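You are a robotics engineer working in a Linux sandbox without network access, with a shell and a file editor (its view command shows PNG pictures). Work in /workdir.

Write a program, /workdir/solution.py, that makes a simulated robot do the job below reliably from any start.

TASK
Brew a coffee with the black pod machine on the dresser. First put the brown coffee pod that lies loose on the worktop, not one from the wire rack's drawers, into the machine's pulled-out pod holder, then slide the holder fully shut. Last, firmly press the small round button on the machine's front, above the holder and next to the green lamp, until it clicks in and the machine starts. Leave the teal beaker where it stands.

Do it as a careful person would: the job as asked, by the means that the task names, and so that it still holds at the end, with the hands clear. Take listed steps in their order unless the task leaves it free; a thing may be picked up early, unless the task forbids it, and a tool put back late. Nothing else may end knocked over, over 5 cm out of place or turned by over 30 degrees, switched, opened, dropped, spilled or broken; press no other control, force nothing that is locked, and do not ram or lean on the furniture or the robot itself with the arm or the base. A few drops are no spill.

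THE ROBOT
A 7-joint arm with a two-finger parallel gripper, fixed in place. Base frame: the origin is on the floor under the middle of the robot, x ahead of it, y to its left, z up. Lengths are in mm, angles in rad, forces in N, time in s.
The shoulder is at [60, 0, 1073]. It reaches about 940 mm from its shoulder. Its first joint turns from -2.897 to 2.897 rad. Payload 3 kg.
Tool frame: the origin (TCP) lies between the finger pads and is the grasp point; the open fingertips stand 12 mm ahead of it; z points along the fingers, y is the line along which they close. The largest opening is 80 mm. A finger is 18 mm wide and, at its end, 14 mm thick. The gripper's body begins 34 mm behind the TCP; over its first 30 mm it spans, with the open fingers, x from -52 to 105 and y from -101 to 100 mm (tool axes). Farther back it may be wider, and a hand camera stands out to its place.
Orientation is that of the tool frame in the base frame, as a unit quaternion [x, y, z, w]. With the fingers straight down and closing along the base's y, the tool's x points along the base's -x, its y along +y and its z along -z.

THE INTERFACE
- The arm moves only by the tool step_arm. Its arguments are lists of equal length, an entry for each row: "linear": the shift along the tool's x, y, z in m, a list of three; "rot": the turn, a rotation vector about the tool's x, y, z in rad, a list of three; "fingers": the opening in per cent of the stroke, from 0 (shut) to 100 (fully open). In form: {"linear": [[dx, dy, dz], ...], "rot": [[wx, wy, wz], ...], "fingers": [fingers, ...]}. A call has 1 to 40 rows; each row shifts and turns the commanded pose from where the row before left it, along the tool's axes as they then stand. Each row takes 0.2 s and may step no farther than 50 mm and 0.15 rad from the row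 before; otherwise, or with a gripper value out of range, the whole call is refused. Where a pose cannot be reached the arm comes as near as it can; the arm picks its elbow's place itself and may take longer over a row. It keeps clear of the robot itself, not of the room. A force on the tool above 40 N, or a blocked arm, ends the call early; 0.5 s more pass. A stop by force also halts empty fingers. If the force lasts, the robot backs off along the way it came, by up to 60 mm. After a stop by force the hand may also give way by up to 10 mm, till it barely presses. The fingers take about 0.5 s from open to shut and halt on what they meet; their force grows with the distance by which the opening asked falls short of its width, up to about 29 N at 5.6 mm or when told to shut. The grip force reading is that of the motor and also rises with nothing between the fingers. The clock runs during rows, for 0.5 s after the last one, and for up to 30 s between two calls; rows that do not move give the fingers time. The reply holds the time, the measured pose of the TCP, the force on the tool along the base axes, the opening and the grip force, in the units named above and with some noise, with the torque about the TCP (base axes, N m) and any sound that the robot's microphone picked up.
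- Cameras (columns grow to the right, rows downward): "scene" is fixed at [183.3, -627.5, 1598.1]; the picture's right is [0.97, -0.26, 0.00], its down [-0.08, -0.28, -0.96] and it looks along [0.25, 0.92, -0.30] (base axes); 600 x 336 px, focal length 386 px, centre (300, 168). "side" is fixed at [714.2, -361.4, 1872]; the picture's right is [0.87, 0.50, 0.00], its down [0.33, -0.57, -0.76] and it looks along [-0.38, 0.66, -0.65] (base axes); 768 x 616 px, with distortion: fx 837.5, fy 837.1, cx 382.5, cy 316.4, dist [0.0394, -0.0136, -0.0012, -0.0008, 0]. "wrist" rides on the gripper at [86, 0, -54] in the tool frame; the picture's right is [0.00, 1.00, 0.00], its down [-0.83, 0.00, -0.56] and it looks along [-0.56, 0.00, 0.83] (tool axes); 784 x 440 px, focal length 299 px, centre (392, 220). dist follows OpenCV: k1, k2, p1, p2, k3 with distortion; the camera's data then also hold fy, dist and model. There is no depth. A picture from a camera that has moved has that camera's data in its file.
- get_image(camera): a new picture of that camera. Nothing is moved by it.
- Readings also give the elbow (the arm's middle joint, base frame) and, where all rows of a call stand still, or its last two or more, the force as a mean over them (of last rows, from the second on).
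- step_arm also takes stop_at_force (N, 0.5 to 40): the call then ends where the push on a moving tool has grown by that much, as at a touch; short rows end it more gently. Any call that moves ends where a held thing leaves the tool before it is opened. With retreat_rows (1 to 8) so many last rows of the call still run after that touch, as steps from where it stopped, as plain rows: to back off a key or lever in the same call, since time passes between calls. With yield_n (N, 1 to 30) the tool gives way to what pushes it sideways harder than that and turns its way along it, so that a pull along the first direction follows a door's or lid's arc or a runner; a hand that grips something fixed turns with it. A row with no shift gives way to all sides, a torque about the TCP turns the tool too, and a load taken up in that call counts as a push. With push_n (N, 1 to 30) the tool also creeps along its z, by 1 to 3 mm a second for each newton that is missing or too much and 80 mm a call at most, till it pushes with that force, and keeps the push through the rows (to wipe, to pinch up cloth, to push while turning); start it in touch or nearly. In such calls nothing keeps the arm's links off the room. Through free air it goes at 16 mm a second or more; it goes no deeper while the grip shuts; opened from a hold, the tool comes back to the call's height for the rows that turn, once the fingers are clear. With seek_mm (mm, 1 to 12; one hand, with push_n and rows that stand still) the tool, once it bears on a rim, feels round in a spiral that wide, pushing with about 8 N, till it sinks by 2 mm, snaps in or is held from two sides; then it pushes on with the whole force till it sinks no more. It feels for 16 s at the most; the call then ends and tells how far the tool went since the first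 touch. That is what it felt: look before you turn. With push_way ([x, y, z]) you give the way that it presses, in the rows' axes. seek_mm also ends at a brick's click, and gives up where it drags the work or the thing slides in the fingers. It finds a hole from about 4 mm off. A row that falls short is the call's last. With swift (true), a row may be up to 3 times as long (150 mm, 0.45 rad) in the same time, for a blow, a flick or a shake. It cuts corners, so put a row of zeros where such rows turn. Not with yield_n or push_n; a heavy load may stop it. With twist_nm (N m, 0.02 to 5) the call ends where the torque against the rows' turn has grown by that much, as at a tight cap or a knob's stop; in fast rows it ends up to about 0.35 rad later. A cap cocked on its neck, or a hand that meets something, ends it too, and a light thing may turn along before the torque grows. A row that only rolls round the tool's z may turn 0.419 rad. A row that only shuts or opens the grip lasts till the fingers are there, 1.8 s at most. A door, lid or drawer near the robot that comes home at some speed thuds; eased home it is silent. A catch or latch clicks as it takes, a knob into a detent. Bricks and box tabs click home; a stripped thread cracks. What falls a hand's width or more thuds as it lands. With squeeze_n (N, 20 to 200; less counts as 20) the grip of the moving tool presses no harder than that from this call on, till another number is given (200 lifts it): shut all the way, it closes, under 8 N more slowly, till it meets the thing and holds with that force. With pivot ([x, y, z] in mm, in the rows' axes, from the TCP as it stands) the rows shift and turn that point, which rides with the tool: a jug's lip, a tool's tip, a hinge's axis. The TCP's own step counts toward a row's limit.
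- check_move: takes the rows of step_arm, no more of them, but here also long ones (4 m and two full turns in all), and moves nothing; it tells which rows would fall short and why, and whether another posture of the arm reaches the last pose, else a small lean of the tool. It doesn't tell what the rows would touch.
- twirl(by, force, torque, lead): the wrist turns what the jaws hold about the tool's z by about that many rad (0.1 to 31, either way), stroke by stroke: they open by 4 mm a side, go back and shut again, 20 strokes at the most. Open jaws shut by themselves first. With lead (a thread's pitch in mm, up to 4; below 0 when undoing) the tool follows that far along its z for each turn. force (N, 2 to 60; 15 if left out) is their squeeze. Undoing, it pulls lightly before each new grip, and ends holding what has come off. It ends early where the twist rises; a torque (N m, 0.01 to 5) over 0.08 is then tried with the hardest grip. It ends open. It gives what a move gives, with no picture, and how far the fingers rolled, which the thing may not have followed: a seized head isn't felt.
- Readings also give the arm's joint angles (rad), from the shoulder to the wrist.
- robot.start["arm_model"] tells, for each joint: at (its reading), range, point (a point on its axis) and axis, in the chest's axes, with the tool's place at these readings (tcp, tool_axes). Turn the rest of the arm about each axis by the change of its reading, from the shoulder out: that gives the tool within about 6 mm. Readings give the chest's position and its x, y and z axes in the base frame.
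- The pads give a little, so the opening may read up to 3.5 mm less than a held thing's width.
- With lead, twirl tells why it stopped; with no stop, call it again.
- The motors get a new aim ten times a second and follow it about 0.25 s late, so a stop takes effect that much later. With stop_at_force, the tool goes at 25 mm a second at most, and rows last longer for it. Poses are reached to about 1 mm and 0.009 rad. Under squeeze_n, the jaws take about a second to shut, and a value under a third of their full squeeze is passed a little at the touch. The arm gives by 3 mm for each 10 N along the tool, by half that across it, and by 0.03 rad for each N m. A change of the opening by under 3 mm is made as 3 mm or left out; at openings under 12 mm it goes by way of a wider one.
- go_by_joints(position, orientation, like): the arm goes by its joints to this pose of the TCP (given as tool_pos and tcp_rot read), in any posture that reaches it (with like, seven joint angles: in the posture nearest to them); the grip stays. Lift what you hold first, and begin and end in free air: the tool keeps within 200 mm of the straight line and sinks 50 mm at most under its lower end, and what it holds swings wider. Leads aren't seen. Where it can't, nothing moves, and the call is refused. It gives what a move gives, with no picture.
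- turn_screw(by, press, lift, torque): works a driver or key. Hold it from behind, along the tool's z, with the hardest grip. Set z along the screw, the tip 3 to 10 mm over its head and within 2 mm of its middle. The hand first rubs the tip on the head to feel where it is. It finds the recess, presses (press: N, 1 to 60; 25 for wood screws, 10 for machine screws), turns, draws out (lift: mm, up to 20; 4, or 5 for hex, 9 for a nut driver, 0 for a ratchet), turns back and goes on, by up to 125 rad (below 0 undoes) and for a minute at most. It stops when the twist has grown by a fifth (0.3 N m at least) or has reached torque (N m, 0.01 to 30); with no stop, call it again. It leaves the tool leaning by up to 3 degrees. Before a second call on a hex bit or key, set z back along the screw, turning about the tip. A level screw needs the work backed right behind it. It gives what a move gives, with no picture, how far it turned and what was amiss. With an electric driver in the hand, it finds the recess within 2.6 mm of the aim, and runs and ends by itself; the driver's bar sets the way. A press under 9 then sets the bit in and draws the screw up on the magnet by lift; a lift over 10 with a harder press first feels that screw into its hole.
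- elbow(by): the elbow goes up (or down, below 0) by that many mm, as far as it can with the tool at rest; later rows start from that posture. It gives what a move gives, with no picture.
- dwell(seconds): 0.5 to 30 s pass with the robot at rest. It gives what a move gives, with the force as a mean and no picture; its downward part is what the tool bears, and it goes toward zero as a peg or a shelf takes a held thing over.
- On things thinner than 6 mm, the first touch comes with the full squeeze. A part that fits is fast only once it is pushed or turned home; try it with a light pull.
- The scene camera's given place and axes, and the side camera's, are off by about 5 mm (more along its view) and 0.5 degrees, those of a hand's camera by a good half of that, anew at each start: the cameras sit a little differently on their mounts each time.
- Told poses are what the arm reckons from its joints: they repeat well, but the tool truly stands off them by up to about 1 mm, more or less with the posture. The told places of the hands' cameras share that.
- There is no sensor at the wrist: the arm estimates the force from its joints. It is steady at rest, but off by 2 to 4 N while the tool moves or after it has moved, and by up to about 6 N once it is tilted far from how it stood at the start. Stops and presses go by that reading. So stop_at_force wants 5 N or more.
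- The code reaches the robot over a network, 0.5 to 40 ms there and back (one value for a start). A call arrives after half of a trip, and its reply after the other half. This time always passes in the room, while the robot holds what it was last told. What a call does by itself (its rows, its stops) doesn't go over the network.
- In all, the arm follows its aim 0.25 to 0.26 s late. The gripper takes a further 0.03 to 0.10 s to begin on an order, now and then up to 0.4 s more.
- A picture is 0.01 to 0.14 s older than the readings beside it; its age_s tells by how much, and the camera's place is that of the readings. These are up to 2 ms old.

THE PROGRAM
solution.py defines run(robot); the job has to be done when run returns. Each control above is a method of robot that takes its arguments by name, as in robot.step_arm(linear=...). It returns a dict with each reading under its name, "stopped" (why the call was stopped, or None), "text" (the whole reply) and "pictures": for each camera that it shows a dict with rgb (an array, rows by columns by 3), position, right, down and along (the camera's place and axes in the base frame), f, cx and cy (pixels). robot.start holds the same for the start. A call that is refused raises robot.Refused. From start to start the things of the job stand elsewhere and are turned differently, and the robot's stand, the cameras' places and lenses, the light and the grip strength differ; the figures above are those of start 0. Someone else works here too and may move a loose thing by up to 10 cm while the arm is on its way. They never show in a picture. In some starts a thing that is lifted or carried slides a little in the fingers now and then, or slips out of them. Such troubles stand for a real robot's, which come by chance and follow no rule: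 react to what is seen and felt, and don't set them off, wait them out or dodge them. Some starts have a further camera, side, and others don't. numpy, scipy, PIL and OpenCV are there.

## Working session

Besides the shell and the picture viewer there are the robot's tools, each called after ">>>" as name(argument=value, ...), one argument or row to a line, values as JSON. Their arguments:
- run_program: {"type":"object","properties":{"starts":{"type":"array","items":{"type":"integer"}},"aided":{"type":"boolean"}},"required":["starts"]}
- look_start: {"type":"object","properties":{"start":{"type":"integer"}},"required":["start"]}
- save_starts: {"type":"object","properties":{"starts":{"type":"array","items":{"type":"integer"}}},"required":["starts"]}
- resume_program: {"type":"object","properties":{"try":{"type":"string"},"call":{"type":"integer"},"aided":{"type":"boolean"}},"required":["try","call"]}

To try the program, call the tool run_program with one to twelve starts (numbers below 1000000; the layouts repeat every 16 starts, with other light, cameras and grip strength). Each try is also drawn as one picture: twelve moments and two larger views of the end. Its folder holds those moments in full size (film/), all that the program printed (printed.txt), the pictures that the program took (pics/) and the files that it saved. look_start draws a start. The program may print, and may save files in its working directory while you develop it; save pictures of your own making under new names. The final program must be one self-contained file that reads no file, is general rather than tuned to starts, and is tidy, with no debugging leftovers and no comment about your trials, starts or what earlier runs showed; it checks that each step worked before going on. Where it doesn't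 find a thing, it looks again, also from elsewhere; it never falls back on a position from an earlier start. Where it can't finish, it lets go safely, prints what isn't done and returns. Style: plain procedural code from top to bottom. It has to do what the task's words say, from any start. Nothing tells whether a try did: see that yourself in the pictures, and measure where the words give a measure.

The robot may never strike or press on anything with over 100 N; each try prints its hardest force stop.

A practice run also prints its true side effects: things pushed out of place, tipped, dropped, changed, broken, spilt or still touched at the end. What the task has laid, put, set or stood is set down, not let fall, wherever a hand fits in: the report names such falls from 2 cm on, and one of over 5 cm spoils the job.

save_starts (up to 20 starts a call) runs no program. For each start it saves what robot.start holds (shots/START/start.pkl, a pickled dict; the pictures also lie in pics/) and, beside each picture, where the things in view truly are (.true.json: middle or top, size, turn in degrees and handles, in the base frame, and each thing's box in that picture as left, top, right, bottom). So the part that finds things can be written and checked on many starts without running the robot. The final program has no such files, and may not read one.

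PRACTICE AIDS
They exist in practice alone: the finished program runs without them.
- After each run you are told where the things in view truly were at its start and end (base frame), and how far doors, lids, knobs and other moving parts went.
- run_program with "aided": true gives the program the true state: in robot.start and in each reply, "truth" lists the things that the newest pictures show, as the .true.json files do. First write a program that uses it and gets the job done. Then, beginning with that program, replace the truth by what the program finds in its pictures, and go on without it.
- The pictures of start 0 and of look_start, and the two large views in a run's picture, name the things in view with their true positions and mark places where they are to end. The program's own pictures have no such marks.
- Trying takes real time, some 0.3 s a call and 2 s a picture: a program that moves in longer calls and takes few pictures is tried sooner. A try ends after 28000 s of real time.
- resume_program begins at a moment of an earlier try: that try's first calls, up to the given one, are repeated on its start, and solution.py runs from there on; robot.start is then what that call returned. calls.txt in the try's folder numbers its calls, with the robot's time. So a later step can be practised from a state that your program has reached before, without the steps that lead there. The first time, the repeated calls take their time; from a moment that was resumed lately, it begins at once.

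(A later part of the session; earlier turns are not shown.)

View /workdir/c1.png

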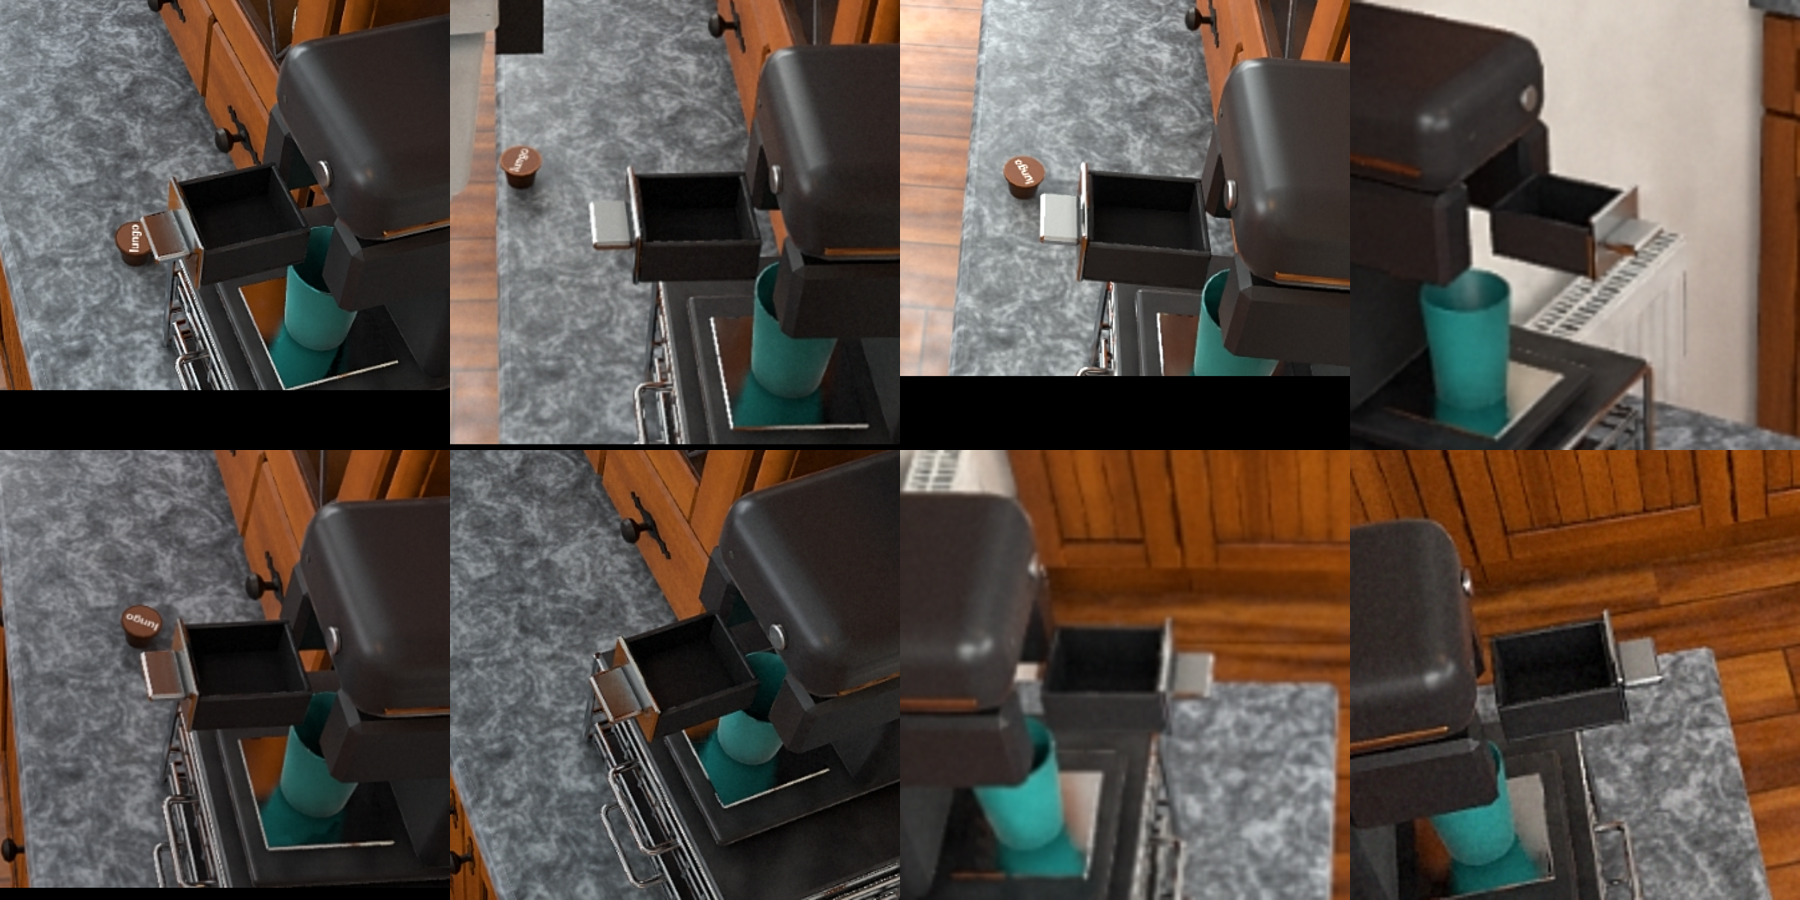

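View /workdir/c2.png

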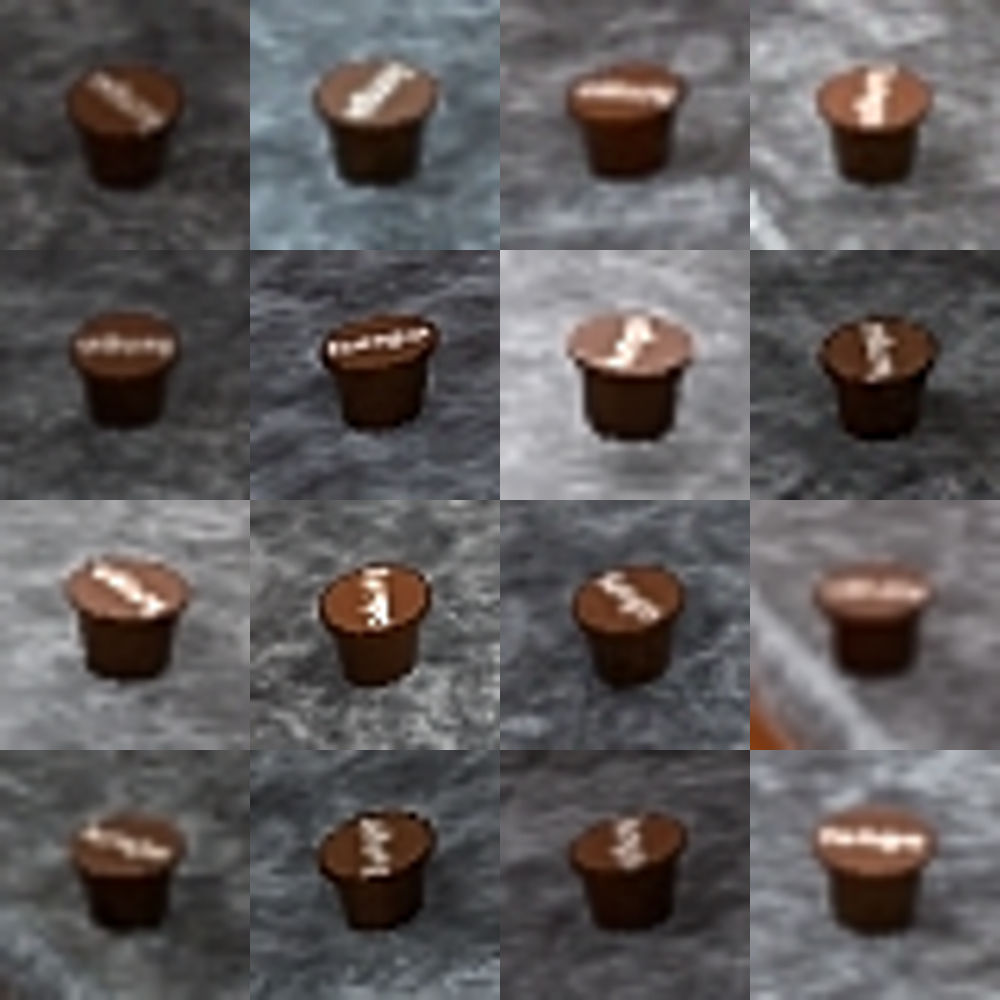

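```bash
mkdir -p /workdir/dev; cd /workdir; cat > dev/common.py <<'EOF'
import pickle,json,glob,numpy as np,cv2
np.set_printoptions(precision=2,suppress=True,linewidth=200)
def load(s):
    d=pickle.load(open(f'/workdir/shots/{s}/start.pkl','rb'))
    T={}
    for f in glob.glob(f'/workdir/shots/{s}/pics/*.true.json'):
        for t in json.load(open(f))['things']: T[t['name']]=t
    return d,T
def mframe(T):
    h=T['coffee machine holder']; a=np.radians(h['yaw']+180)
    R=np.array([[np.cos(a),-np.sin(a),0],[np.sin(a),np.cos(a),0],[0,0,1]])
    o=np.array([h['top'][0],h['top'][1],0.])
    return R,o
def proj(p,X):
    X=np.atleast_2d(X)-p['position']
    x=X@p['right']; y=X@p['down']; z=X@p['along']
    x=x/z;y=y/z
    if 'dist' in p:
        k1,k2,p1,p2,k3=p['dist']; r2=x*x+y*y; g=1+k1*r2+k2*r2**2+k3*r2**3
        x,y=x*g+2*p1*x*y+p2*(r2+2*x*x), y*g+p1*(r2+2*y*y)+2*p2*x*y
    return np.c_[p['f']*x+p['cx'],p.get('fy',p['f'])*y+p['cy']]
def ray(p,uv):
    uv=np.atleast_2d(np.asarray(uv,float))
    K=np.array([[p['f'],0,p['cx']],[0,p.get('fy',p['f']),p['cy']],[0,0,1]])
    n=cv2.undistortPoints(uv[:,None],K,np.array(p.get('dist',np.zeros(5)),float))[:,0]
    return n[:,:1]*p['right']+n[:,1:]*p['down']+p['along']
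def warp(p,o,e1,e2,r1,r2,sc=1.0):
    a=np.arange(r1[0],r1[1],1/sc); b=np.arange(r2[0],r2[1],1/sc)
    A,B=np.meshgrid(a,b)
    X=o+A.reshape(-1,1)*e1+B.reshape(-1,1)*e2
    uv=proj(p,X); z=(X-p['position'])@p['along']; uv[z<10]=-10
    uv=uv.reshape(A.shape+(2,)).astype(np.float32)
    return cv2.remap(p['rgb'],uv[...,0],uv[...,1],cv2.INTER_CUBIC)
EOF
python3 -c "
import sys; sys.path.insert(0,'dev')
from common import *
for s in range(16):
    d,T=load(s); R,o=mframe(T)
    f=lambda p:(np.array(p)-o)@R
    print(s,'pod',f(T['coffee pod']['centre']),'shoulder',f([60,0,1073]),'tool',f(d['tool_pos']),'btn',f(T['coffee button']['handles'][0]),'yaw',T['coffee machine holder']['yaw']+180, 'scene',f(d['pictures']['scene']['position']))
ims=[]
for s in [1,2,3,7,10,15,0,13]:
    d,T=load(s); R,o=mframe(T)
    im=warp(d['pictures']['wrist'],o+[0,0,910],-R[:,1],-R[:,0],(-800,300),(-400,300),0.8)
    for x in range(-300,401,100): cv2.line(im,(0,int((400-x)*.8)),(2000,int((400-x)*.8)),(0,255,0) if x==0 else (255,255,0),1)
    for y in range(-300,801,100): cv2.line(im,(int((800-y)*.8),0),(int((800-y)*.8),2000),(0,255,0) if y==0 else (255,255,0),1)
    ims.append(im)
cv2.imwrite('c1.png',np.vstack([np.hstack(ims[i:i+2]) for i in (0,2,6)])[...,::-1])
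"
```

```text
0 pod [  7.07 246.07 925.  ] shoulder [-433.46  287.79 1073.  ] tool [-215.95  117.52 1508.9 ] btn [  39.6  -29.7 1344. ] yaw 45.0 scene [-789.98 -243.1  1598.1 ]
1 pod [-59. 474. 925.] shoulder [-616.   30. 1073.] tool [-340.5   23.6 1487.3] btn [  39.  -30. 1344.] yaw 360.0 scene [-369.1 -588.  1597.5]
2 pod [-108.  402.  925.] shoulder [-366. -320. 1073.] tool [-160.3 -114.1 1487.5] btn [  39.  -30. 1344.] yaw 360.0 scene [-1321.8   379.4  1559.1]
3 pod [-74. 284. 925.] shoulder [-666.  -20. 1073.] tool [-404.7   76.3 1513.6] btn [  39.  -30. 1344.] yaw 360.0 scene [-463.5 -638.1 1550.8]
4 pod [-69.3  343.65 925.  ] shoulder [-583.36  337.29 1073.  ] tool [-403.12  128.62 1487.3 ] btn [  38.89  -30.41 1344.  ] yaw 45.0 scene [-895.76 -207.04 1613.6 ]
5 pod [-41.72 470.23 925.  ] shoulder [-434.16 -227.69 1073.  ] tool [-299.74   14.92 1487.3 ] btn [  38.18  -29.7  1344.  ] yaw 315.0 scene [-1007.98   452.19  1412.5 ]
6 pod [-50.2  309.01 925.  ] shoulder [-333.75 -227.69 1073.  ] tool [-352.07   65.12 1487.3 ] btn [  38.89  -30.41 1344.  ] yaw 315.0 scene [-122.19 -804.12 1476.7 ]
7 pod [ 32. 363. 925.] shoulder [-566.  280. 1073.] tool [-325.   131.1 1487.2] btn [  39.  -30. 1344.] yaw 360.0 scene [-775.2 -299.5 1595.1]
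8 pod [-36.06 468.81 925.  ] shoulder [-633.57  -12.73 1073.  ] tool [-401.35 -163.34 1487.3 ] btn [  38.89  -30.41 1344.  ] yaw 45.0 scene [-219.42 -726.55 1592.8 ]
9 pod [ -4.95 364.16 925.  ] shoulder [-683.07   22.63 1073.  ] tool [-391.81   19.02 1487.3 ] btn [  39.6  -29.7 1344. ] yaw 315.0 scene [-268.91 1044.04 1451.1 ]
10 pod [ 13. 314. 925.] shoulder [-666.   30. 1073.] tool [-435.7  198.7 1487.2] btn [  39.  -30. 1344.] yaw 360.0 scene [-407.8 1005.6 1477.1]
11 pod [-106.77  475.88  925.  ] shoulder [-533.87  187.38 1073.  ] tool [-257.32  124.38 1508.6 ] btn [  38.89  -30.41 1344.  ] yaw 45.0 scene [-652.09 -857.3  1590.4 ]
12 pod [-89.8  461.74 925.  ] shoulder [-683.77  -62.93 1073.  ] tool [-390.46   -9.33 1487.2 ] btn [  38.89  -30.41 1344.  ] yaw 45.0 scene [-813.24 -757.66 1742.2 ]
13 pod [-89.1  424.26 925.  ] shoulder [-383.96 -277.89 1073.  ] tool [-396.4    14.14 1487.2 ] btn [  38.89  -30.41 1344.  ] yaw 315.0 scene [-1041.14   168.86  1624.5 ]
14 pod [ 10. 303. 925.] shoulder [-476. -310. 1073.] tool [-140.  -382.3 1514. ] btn [  39.  -30. 1344.] yaw 270.0 scene [-1024.    111.4  1484.4]
15 pod [ -5. 284. 925.] shoulder [-666.   30. 1073.] tool [-412.2  149.5 1487.4] btn [  39.  -30. 1344.] yaw 360.0 scene [-618.8 -587.6 1527.5]
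```

View /workdir/c1.png

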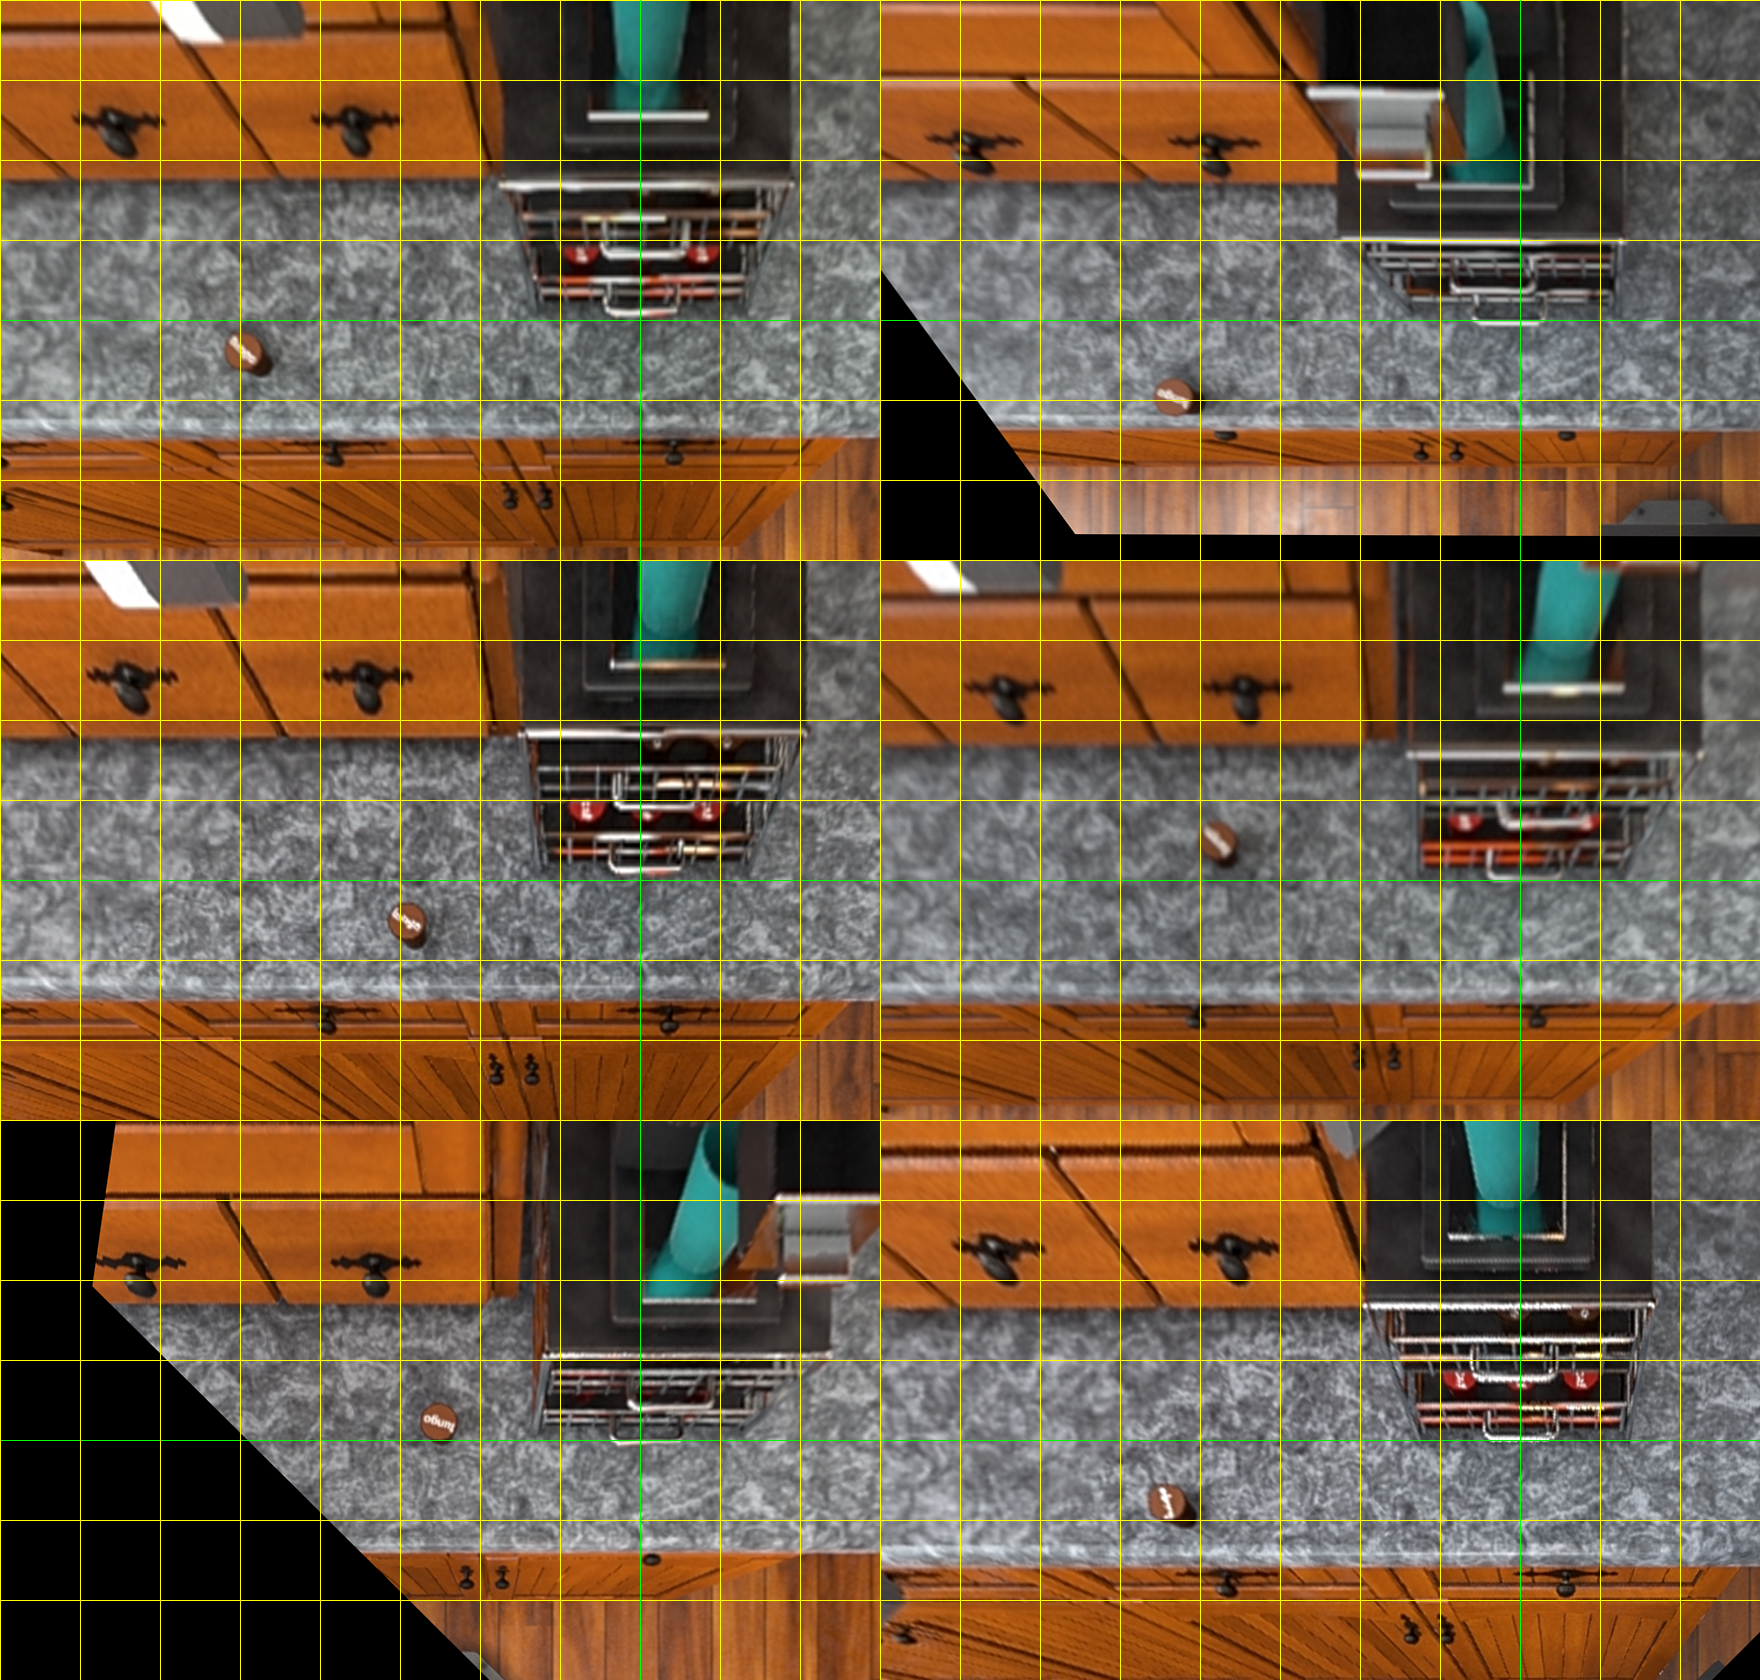

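```bash
cd /workdir; cat > dev/base.py <<'EOF'
import numpy as np, cv2, pickle
from scipy.spatial.transform import Rotation as Rot
np.set_printoptions(precision=2,suppress=True,linewidth=200)
def pose_of(r):
    return np.array(r['tool_pos'],float), Rot.from_quat(r['tcp_rot']).as_matrix()
def rz(a):
    return Rot.from_rotvec([0,0,a]).as_matrix()
def hand(yaw,tilt,roll=0):
    s,c=np.sin(tilt),np.cos(tilt)
    return rz(yaw)@np.array([[-c,0,s],[0,1,0],[-s,0,-c]])@rz(roll)
def rows_to(p,R,p1,R1,step=40,turn=0.12):
    w=Rot.from_matrix(R.T@R1).as_rotvec()
    n=int(max(1,np.ceil(np.linalg.norm(p1-p)/step),np.ceil(np.linalg.norm(w)/turn)))
    lin=[];rot=[]
    for i in range(n):
        Ri=R@Rot.from_rotvec(w*i/n).as_matrix()
        lin.append((Ri.T@(p1-p)/n/1000).tolist()); rot.append((w/n).tolist())
    return lin,rot
class S: pass
def move(robot,p1,R1,fing,step=40,turn=0.12,still=1,**kw):
    p,R=pose_of(S.r)
    lin,rot=rows_to(p,R,np.array(p1,float),R1,step,turn)
    lin+=[[0,0,0]]*still; rot+=[[0,0,0]]*still
    S.r=robot.step_arm(linear=lin,rot=rot,fingers=[fing]*len(lin),**kw)
    p,R=pose_of(S.r)
    print('move err',p-p1,Rot.from_matrix(R.T@R1).as_rotvec()*57.3,'stopped',S.r['stopped'],'F',S.r['contact_force'],'q',S.r['joint angles'],'w',S.r['width'],S.r['gripper_force'],'t',S.r['time'])
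    return S.r
def truth(robot):
    T={t['name']:t for t in robot.start['truth']}
    h=T['coffee machine holder']; a=np.radians(h['yaw']+180)
    return T,a,np.array([h['top'][0],h['top'][1],0.])
EOF
cat dev/base.py > solution.py; cat >> solution.py <<'EOF'
def run(robot):
    S.r=robot.start
    print(robot.start['truth'])
    T,a,o=truth(robot); M=rz(a)
    out=[]
    views=[((-200,0,1420),0,20),((-150,0,1400),0,0),((-90,0,1370),0,10),((-60,0,1345),0,25),((-150,0,1330),0,55),((-120,60,1330),-35,40),((-120,-60,1330),35,40),((-60,0,1345),0,55),((-150,0,1400),0,25)]
    for i,(p,y,t) in enumerate(views):
        r=move(robot,o+M@p,hand(a+np.radians(y),np.radians(t)),100)
        if i==0: print(r['text'],r.keys(),r['pictures'].keys())
        g=robot.get_image(camera='wrist')
        if i==0: print(g['text'],g.keys())
        out.append({k:v for k,v in g.items()})
        if i in(3,7):
            out.append(dict(robot.get_image(camera='side')))
            out.append(dict(robot.get_image(camera='scene')))
    pickle.dump(out,open('views.pkl','wb'))
EOF
```

```text
(no output)
```

>>> run_program(
  starts=[4],
  aided=true,
)

```text
start 4: the program ran to its end; ended at 17 s after 22 calls; force stops 0; side effects: none; picture: runs/002_start4/film.png
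truly, at the start (base frame, mm): coffee pod middle [419.0, 368.0, 925.0], turned 162.0 degrees; coffee machine holder top [711.0, 174.0, 1256.0], turned -135.0 degrees; pod holder middle [703.0, 165.0, 1268.0], slid to 85.0 (shut 0.0, open 85.0); coffee button middle [762.0, 182.0, 1344.0], slid to -0.0 (shut 0.0, open 3.0)
truly, at the end (base frame, mm): coffee pod middle [419.0, 368.0, 925.0], turned 162.0 degrees; coffee machine holder top [711.0, 174.0, 1256.0], turned -135.0 degrees; pod holder middle [703.0, 165.0, 1268.0], slid to 85.0 (shut 0.0, open 85.0); coffee button middle [762.0, 182.0, 1344.0], slid to -0.0 (shut 0.0, open 3.0); espresso beaker middle [771.0, 233.0, 1154.0], turned -135.0 degrees; pod coffee machine middle [849.0, 311.0, 1235.0], turned -45.0 degrees; mug middle [860.0, 379.0, 1536.0], turned -39.0 degrees; coffee pod middle [750.0, 212.0, 1022.0], turned -135.0 degrees; mug middle [956.0, 279.0, 1536.0], turned -48.0 degrees; coffee pod middle [799.0, 163.0, 1022.0], turned -135.0 degrees
truly, parts that move: pod holder slides from 0 (shut) to 85 (open) mm: 85 at the start, 85 to 85 on the way, 85 at the end; coffee button slides from 0 (shut) to 3 (open) mm: -0 at the start, -0 to -0 on the way, -0 at the end; upper pod drawer slides from 0 (shut) to 200 (open) mm: 0 at the start, 0 to 0 on the way, 0 at the end
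w': -135.0}, {'name': 'pod holder', 'centre': [703.0, 165.0, 1268.0], 'handles': [[670.0, 132.0, 1273.0]], 'moves': 'slides', 'axis': [-0.71, -0.71, 0.0], 'now': 85.0, 'shut_open': [0.0, 85.0]}, {'name': 'coffee button', 'centre': [762.0, 182.0, 1344.0], 'handles': [[760.0, 180.0, 1344.0]], 'moves': 'slides', 'axis': [0.71, 0.71, 0.0], 'now': -0.0, 'shut_open': [0.0, 3.0]}]
move err [ 0.32  0.42 -0.4 ] [ 0.02 -0.43  0.11] stopped None F [0.4, 2.4, -0.7] q [0.061, -0.148, -0.086, 1.408, 0.236, 1.639, -0.768] w 80.1 0.0 t 2.4
time: 2.4
tool_pos: [569.9, 33.0, 1419.6]
tcp_rot: [-0.378, 0.91, 0.065, 0.157]
contact_force: [0.4, 2.4, -0.7]
ft_torque: [-0.26, -0.06, 0.15]
width: 80.1
gripper_force: 0.0
joint angles: [0.061, -0.148, -0.086, 1.408, 0.236, 1.639, -0.768]
elbow: [95.0, -5.0, 1397.8]
joints allow a turn about the tool's z of: [2.793, -2.793]
chest position: [0.1, -0.2, 1073.0]
chest axes: [[1.0, 0.0, -0.0001], [0.0, 1.0, 0.0], [0.0001, 0.0, 1.0]] dict_keys(['stopped', 'text', 'time', 'tool_pos', 'tcp_rot', 'contact_force', 'ft_torque', 'width', 'gripper_force', 'joint angles', 'elbow', "joints allow a turn about the tool's z of", 'chest position', 'chest axes', 'truth', 'pictures']) dict_keys([])
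taken dict_keys(['stopped', 'text', 'taken', 'truth', 'pictures'])
move err [-0.63 -0.33  0.3 ] [-0.28  0.38 -0.08] stopped None F [-0.2, -0.1, 0.3] q [0.133, 0.223, -0.012, 0.888, 0.003, 2.019, -0.661] w 80.1 0.0 t 3.7
move err [ 0.34 -0.06  0.2 ] [ 0.28 -0.2  -0.08] stopped None F [-1.5, 0.0, -1.1] q [0.138, 0.192, 0.01, 1.072, 0.105, 1.742, -0.611] w 80.1 0.1 t 4.9
move err [0.03 0.33 0.8 ] [0.05 0.28 0.07] stopped None F [0.7, 1.8, -0.5] q [0.122, 0.033, 0.016, 1.445, 0.269, 1.312, -0.672] w 80.1 0.0 t 6.3
move err [-0.33 -0.53 -0.1 ] [-0.04  0.02  0.11] stopped None F [1.6, 2.6, -0.4] q [0.14, -0.377, -0.127, 2.096, 0.82, 0.829, -1.171] w 80.1 0.1 t 8.2
move err [ 0.18  0.43 -0.4 ] [-0.18 -0.09  0.08] stopped None F [1.8, 1.5, -0.2] q [-0.208, -0.45, 0.38, 2.098, 0.208, 0.771, -0.075] w 80.1 0.0 t 10.2
move err [ 0.43 -0.02 -0.5 ] [ 0.16 -0.01 -0.07] stopped None F [-0.3, 1.9, -1.5] q [-0.047, 0.15, -0.115, 1.346, 0.717, 1.625, -1.508] w 80.1 0.1 t 13.2
move err [-0.57  0.13  1.3 ] [-0.09  0.2  -0.1 ] stopped None F [1.2, 2.3, 0.4] q [0.075, -0.171, 0.038, 1.873, 0.822, 0.78, -1.073] w 80.1 0.0 t 15.3
move err [-0.03 -0.13 -0.7 ] [-0.29  0.14 -0.  ] stopped None F [-0.6, 1.0, -0.1] q [-0.016, -0.129, 0.031, 1.485, 0.302, 1.463, -0.752] w 80.1 0.1 t 17.2
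```

```bash
cd /workdir; ls -R runs/002_start4; cat runs/002_start4/calls.txt | cut -c1-200; python3 -c "
import cv2,glob,numpy as np
fs=sorted(glob.glob('runs/002_start4/pics/*wrist.png'))
ims=[cv2.imread(f) for f in fs][-9:]
ims=[cv2.rotate(i,cv2.ROTATE_180) for i in ims]+[ims[0]*0]
cv2.imwrite('c1.png',np.vstack([np.hstack(ims[i:i+2]) for i in (0,2,4,6)]))
"
```

```text
runs/002_start4:
calls.txt
film
film.png
pics
printed.txt
solution.py
views.pkl

runs/002_start4/film:
00_0s.png
01_0s.png
02_6s.png
03_6s.png
04_6s.png
05_6s.png
06_13s.png
07_13s.png
08_15s.png
09_15s.png
10_17s.png
11_17s.png

runs/002_start4/pics:
000_scene.json
000_scene.png
000_side.json
000_side.png
000_wrist.json
000_wrist.png
002_wrist.json
002_wrist.png
004_wrist.json
004_wrist.png
006_wrist.json
006_wrist.png
009_wrist.json
009_wrist.png
010_side.json
010_side.png
011_scene.json
011_scene.png
013_wrist.json
013_wrist.png
015_wrist.json
015_wrist.png
018_wrist.json
018_wrist.png
020_wrist.json
020_wrist.png
021_side.json
021_side.png
022_scene.json
022_scene.png
024_wrist.json
024_wrist.png
1 2.4 s step_arm
2 2.4 s get_image
3 3.7 s step_arm
4 3.8 s get_image
5 4.9 s step_arm
6 5.0 s get_image
7 6.3 s step_arm
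8 6.3 s get_image
9 6.4 s get_image
10 6.4 s get_image
11 8.2 s step_arm
12 8.2 s get_image
13 10.2 s step_arm
14 10.2 s get_image
15 13.2 s step_arm
16 13.2 s get_image
17 15.3 s step_arm
18 15.3 s get_image
19 15.4 s get_image
20 15.4 s get_image
21 17.2 s step_arm
22 17.2 s get_image
```

View /workdir/c1.png

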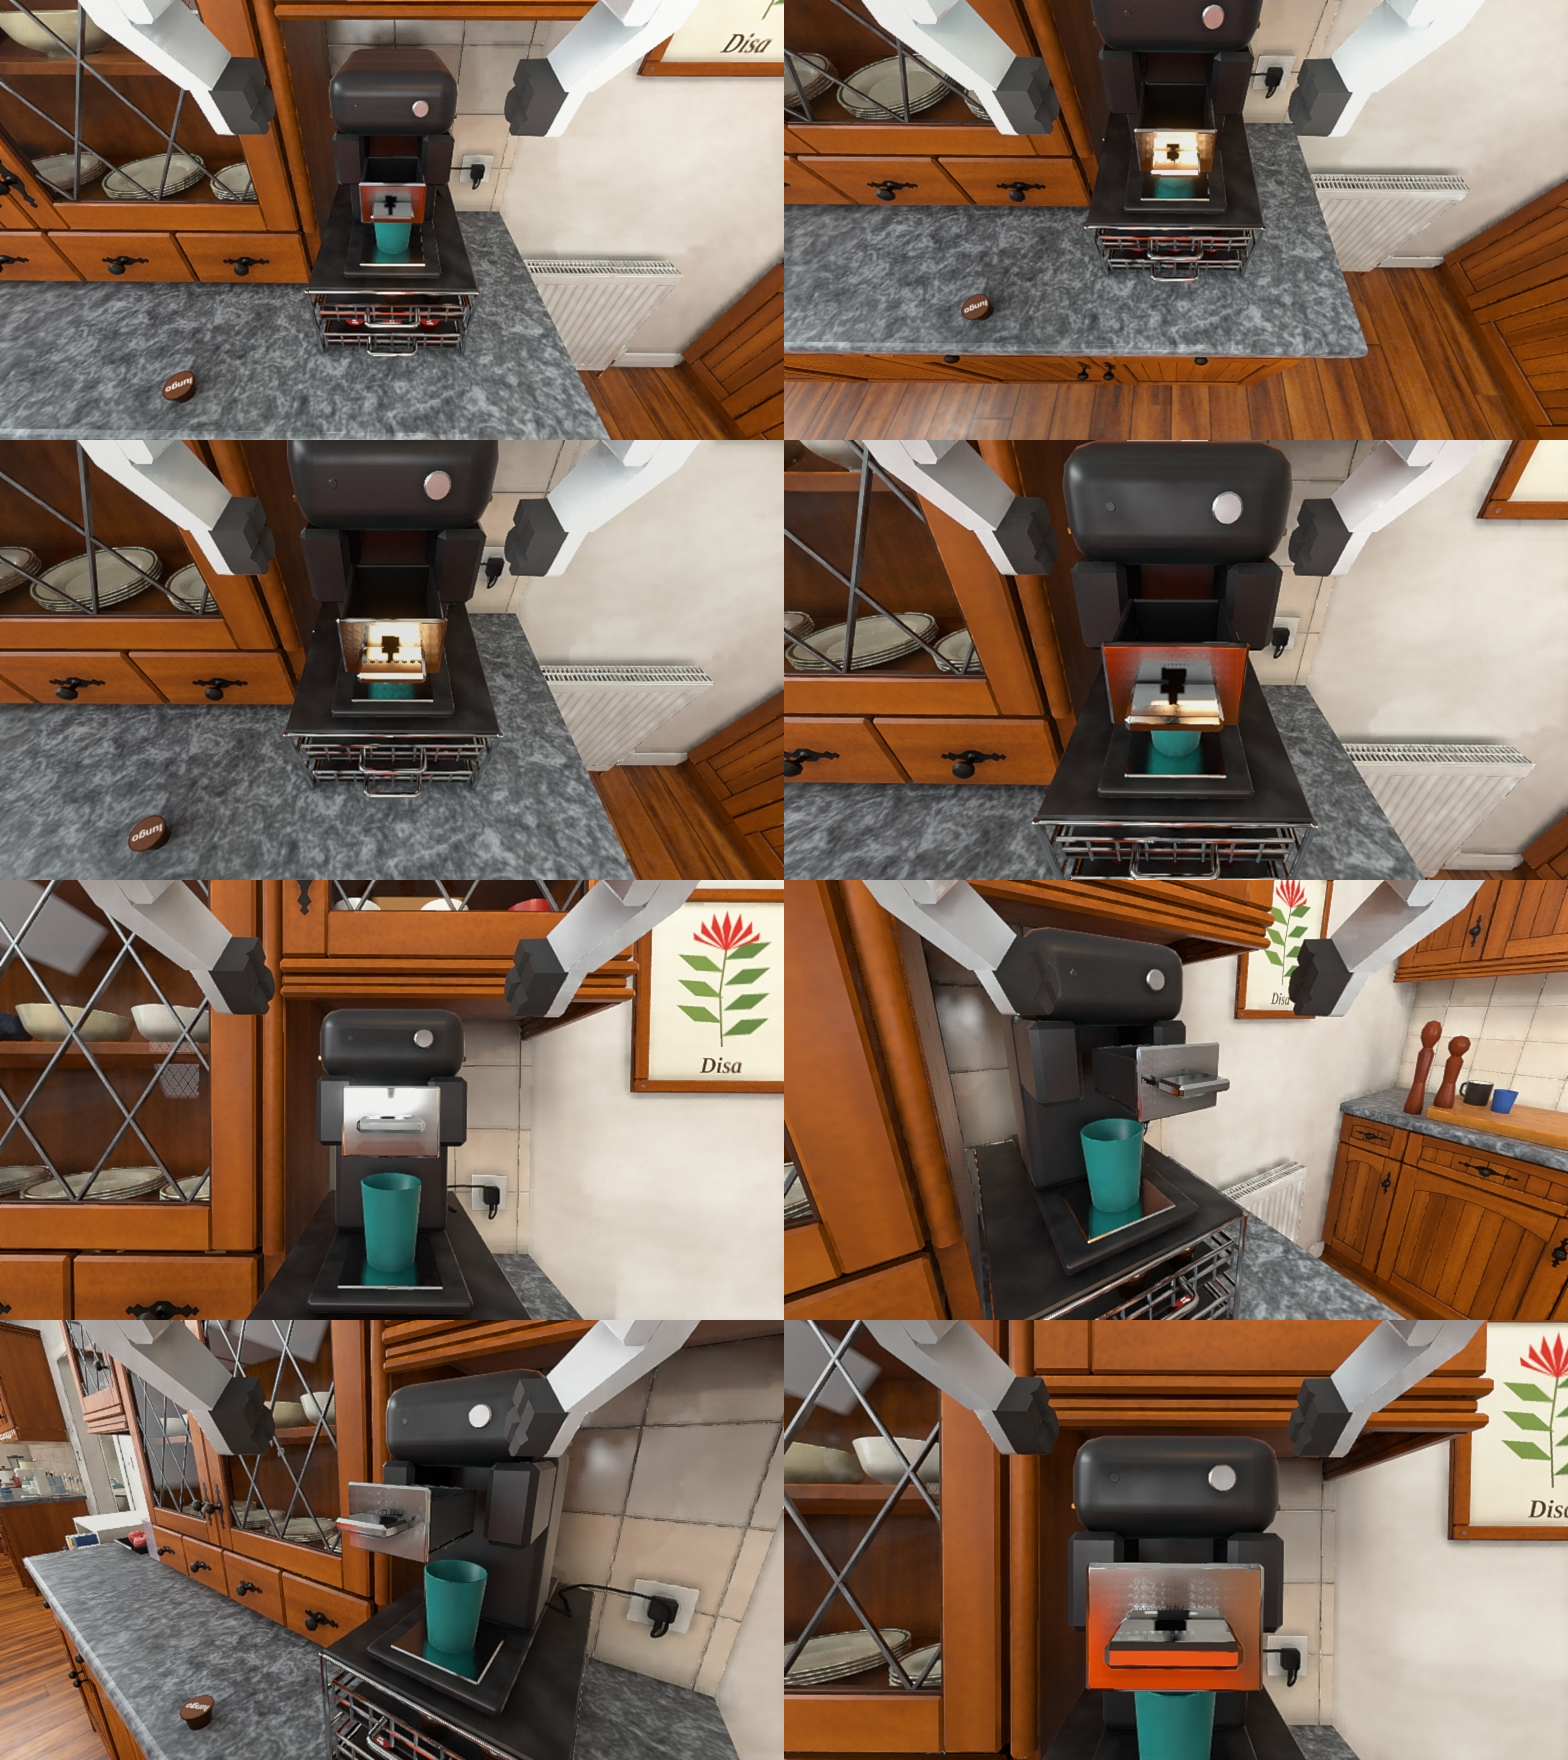

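View /workdir/runs/002_start4/film.png

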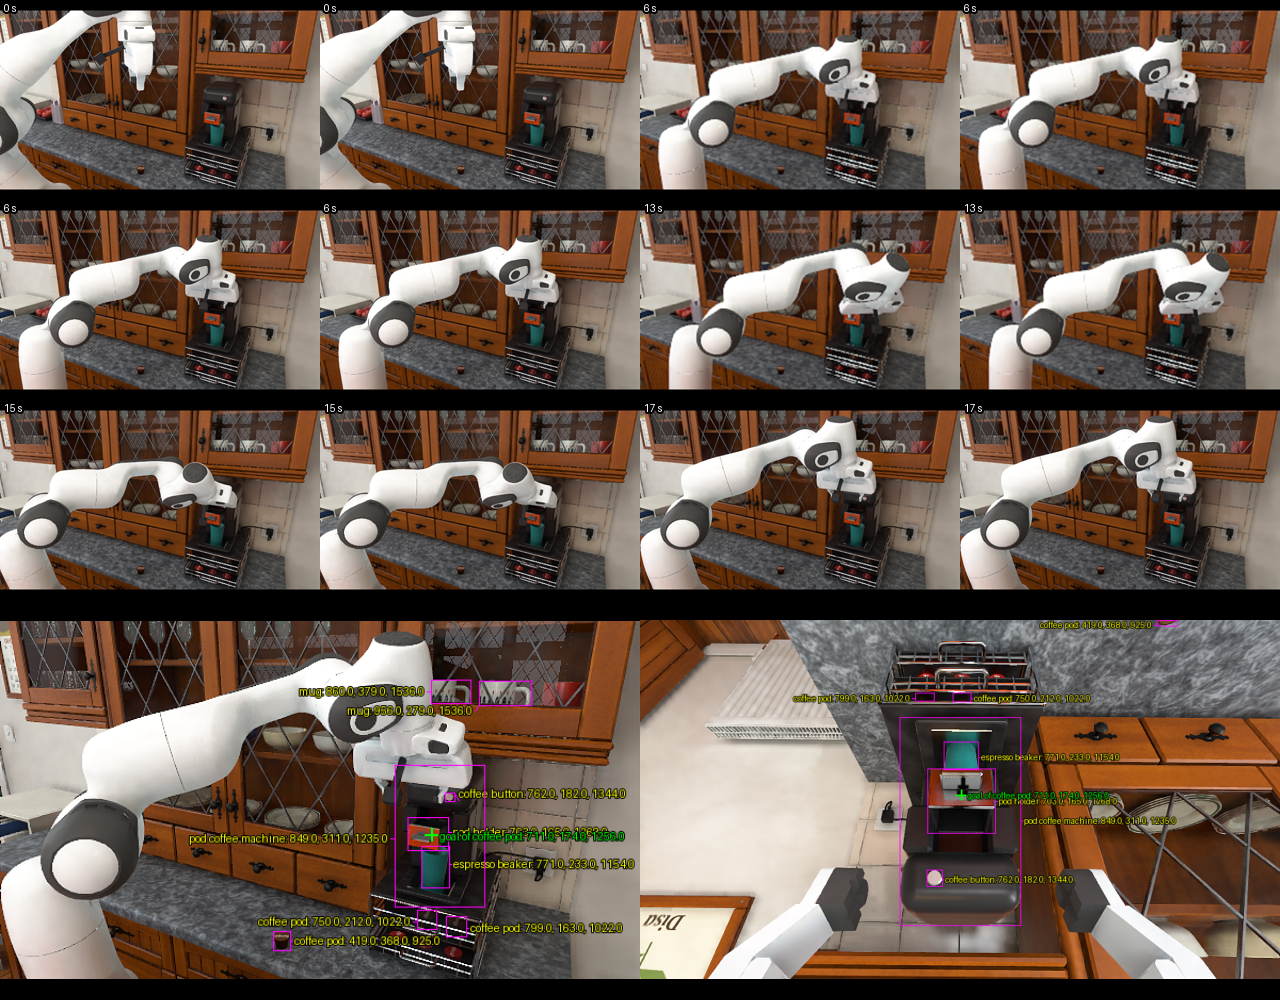

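```bash
cd /workdir; cat > dev/v1.py <<'EOF'
import sys; sys.path.insert(0,'/workdir/dev')
from common import *
out=pickle.load(open('/workdir/runs/002_start4/views.pkl','rb'))
d,T=load(4); R,o=mframe(T)
P=[list(g['pictures'].values())[0] for g in out]
names=[list(g['pictures'].keys())[0] for g in out]
print(names, out[0]['taken'], out[0]['text'])
W=[p for p,n in zip(P,names) if n=='wrist']
def grid(im,r1,r2,sc,st=10):
    im=im.copy()
    for a in range(int(np.ceil(r1[0]/st))*st,r1[1],st):
        x=int((a-r1[0])*sc); cv2.line(im,(x,0),(x,8),(0,255,0),1); cv2.putText(im,str(a),(x-8,20),0,0.3,(0,255,0))
        for b in range(int(np.ceil(r2[0]/st))*st,r2[1],st): im[int((b-r2[0])*sc),x]=(0,255,0); cv2.circle(im,(x,int((b-r2[0])*sc)),1,(0,255,0),-1)
    for b in range(int(np.ceil(r2[0]/st))*st,r2[1],st):
        y=int((b-r2[0])*sc); cv2.putText(im,str(-b),(0,y+3),0,0.3,(0,255,0))
    return im
if __name__=='__main__':
    ims=[]
    for i in (3,4,5,6,7,2):
        r1=(-70,70); r2=(-1320,-1220)
        im=warp(W[i],o+R@[-37,0,0],-R[:,1],np.array([0,0,-1.]),r1,r2,5)
        ims.append(grid(im,r1,r2,5))
    cv2.imwrite('/workdir/c1.png',np.vstack([np.hstack(ims[i:i+2]) for i in (0,2,4)])[...,::-1])
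    ims=[]
    for i in (3,4,5,6,7,2):
        r1=(-90,90); r2=(-1390,-1230)
        im=warp(W[i],o+R@[40,0,0],-R[:,1],np.array([0,0,-1.]),r1,r2,3.5)
        ims.append(grid(im,r1,r2,3.5))
    cv2.imwrite('/workdir/c2.png',np.vstack([np.hstack(ims[i:i+3]) for i in (0,3)])[...,::-1])
EOF
python3 dev/v1.py
```

```text
['wrist', 'wrist', 'wrist', 'wrist', 'side', 'scene', 'wrist', 'wrist', 'wrist', 'wrist', 'side', 'scene', 'wrist']  taken
```

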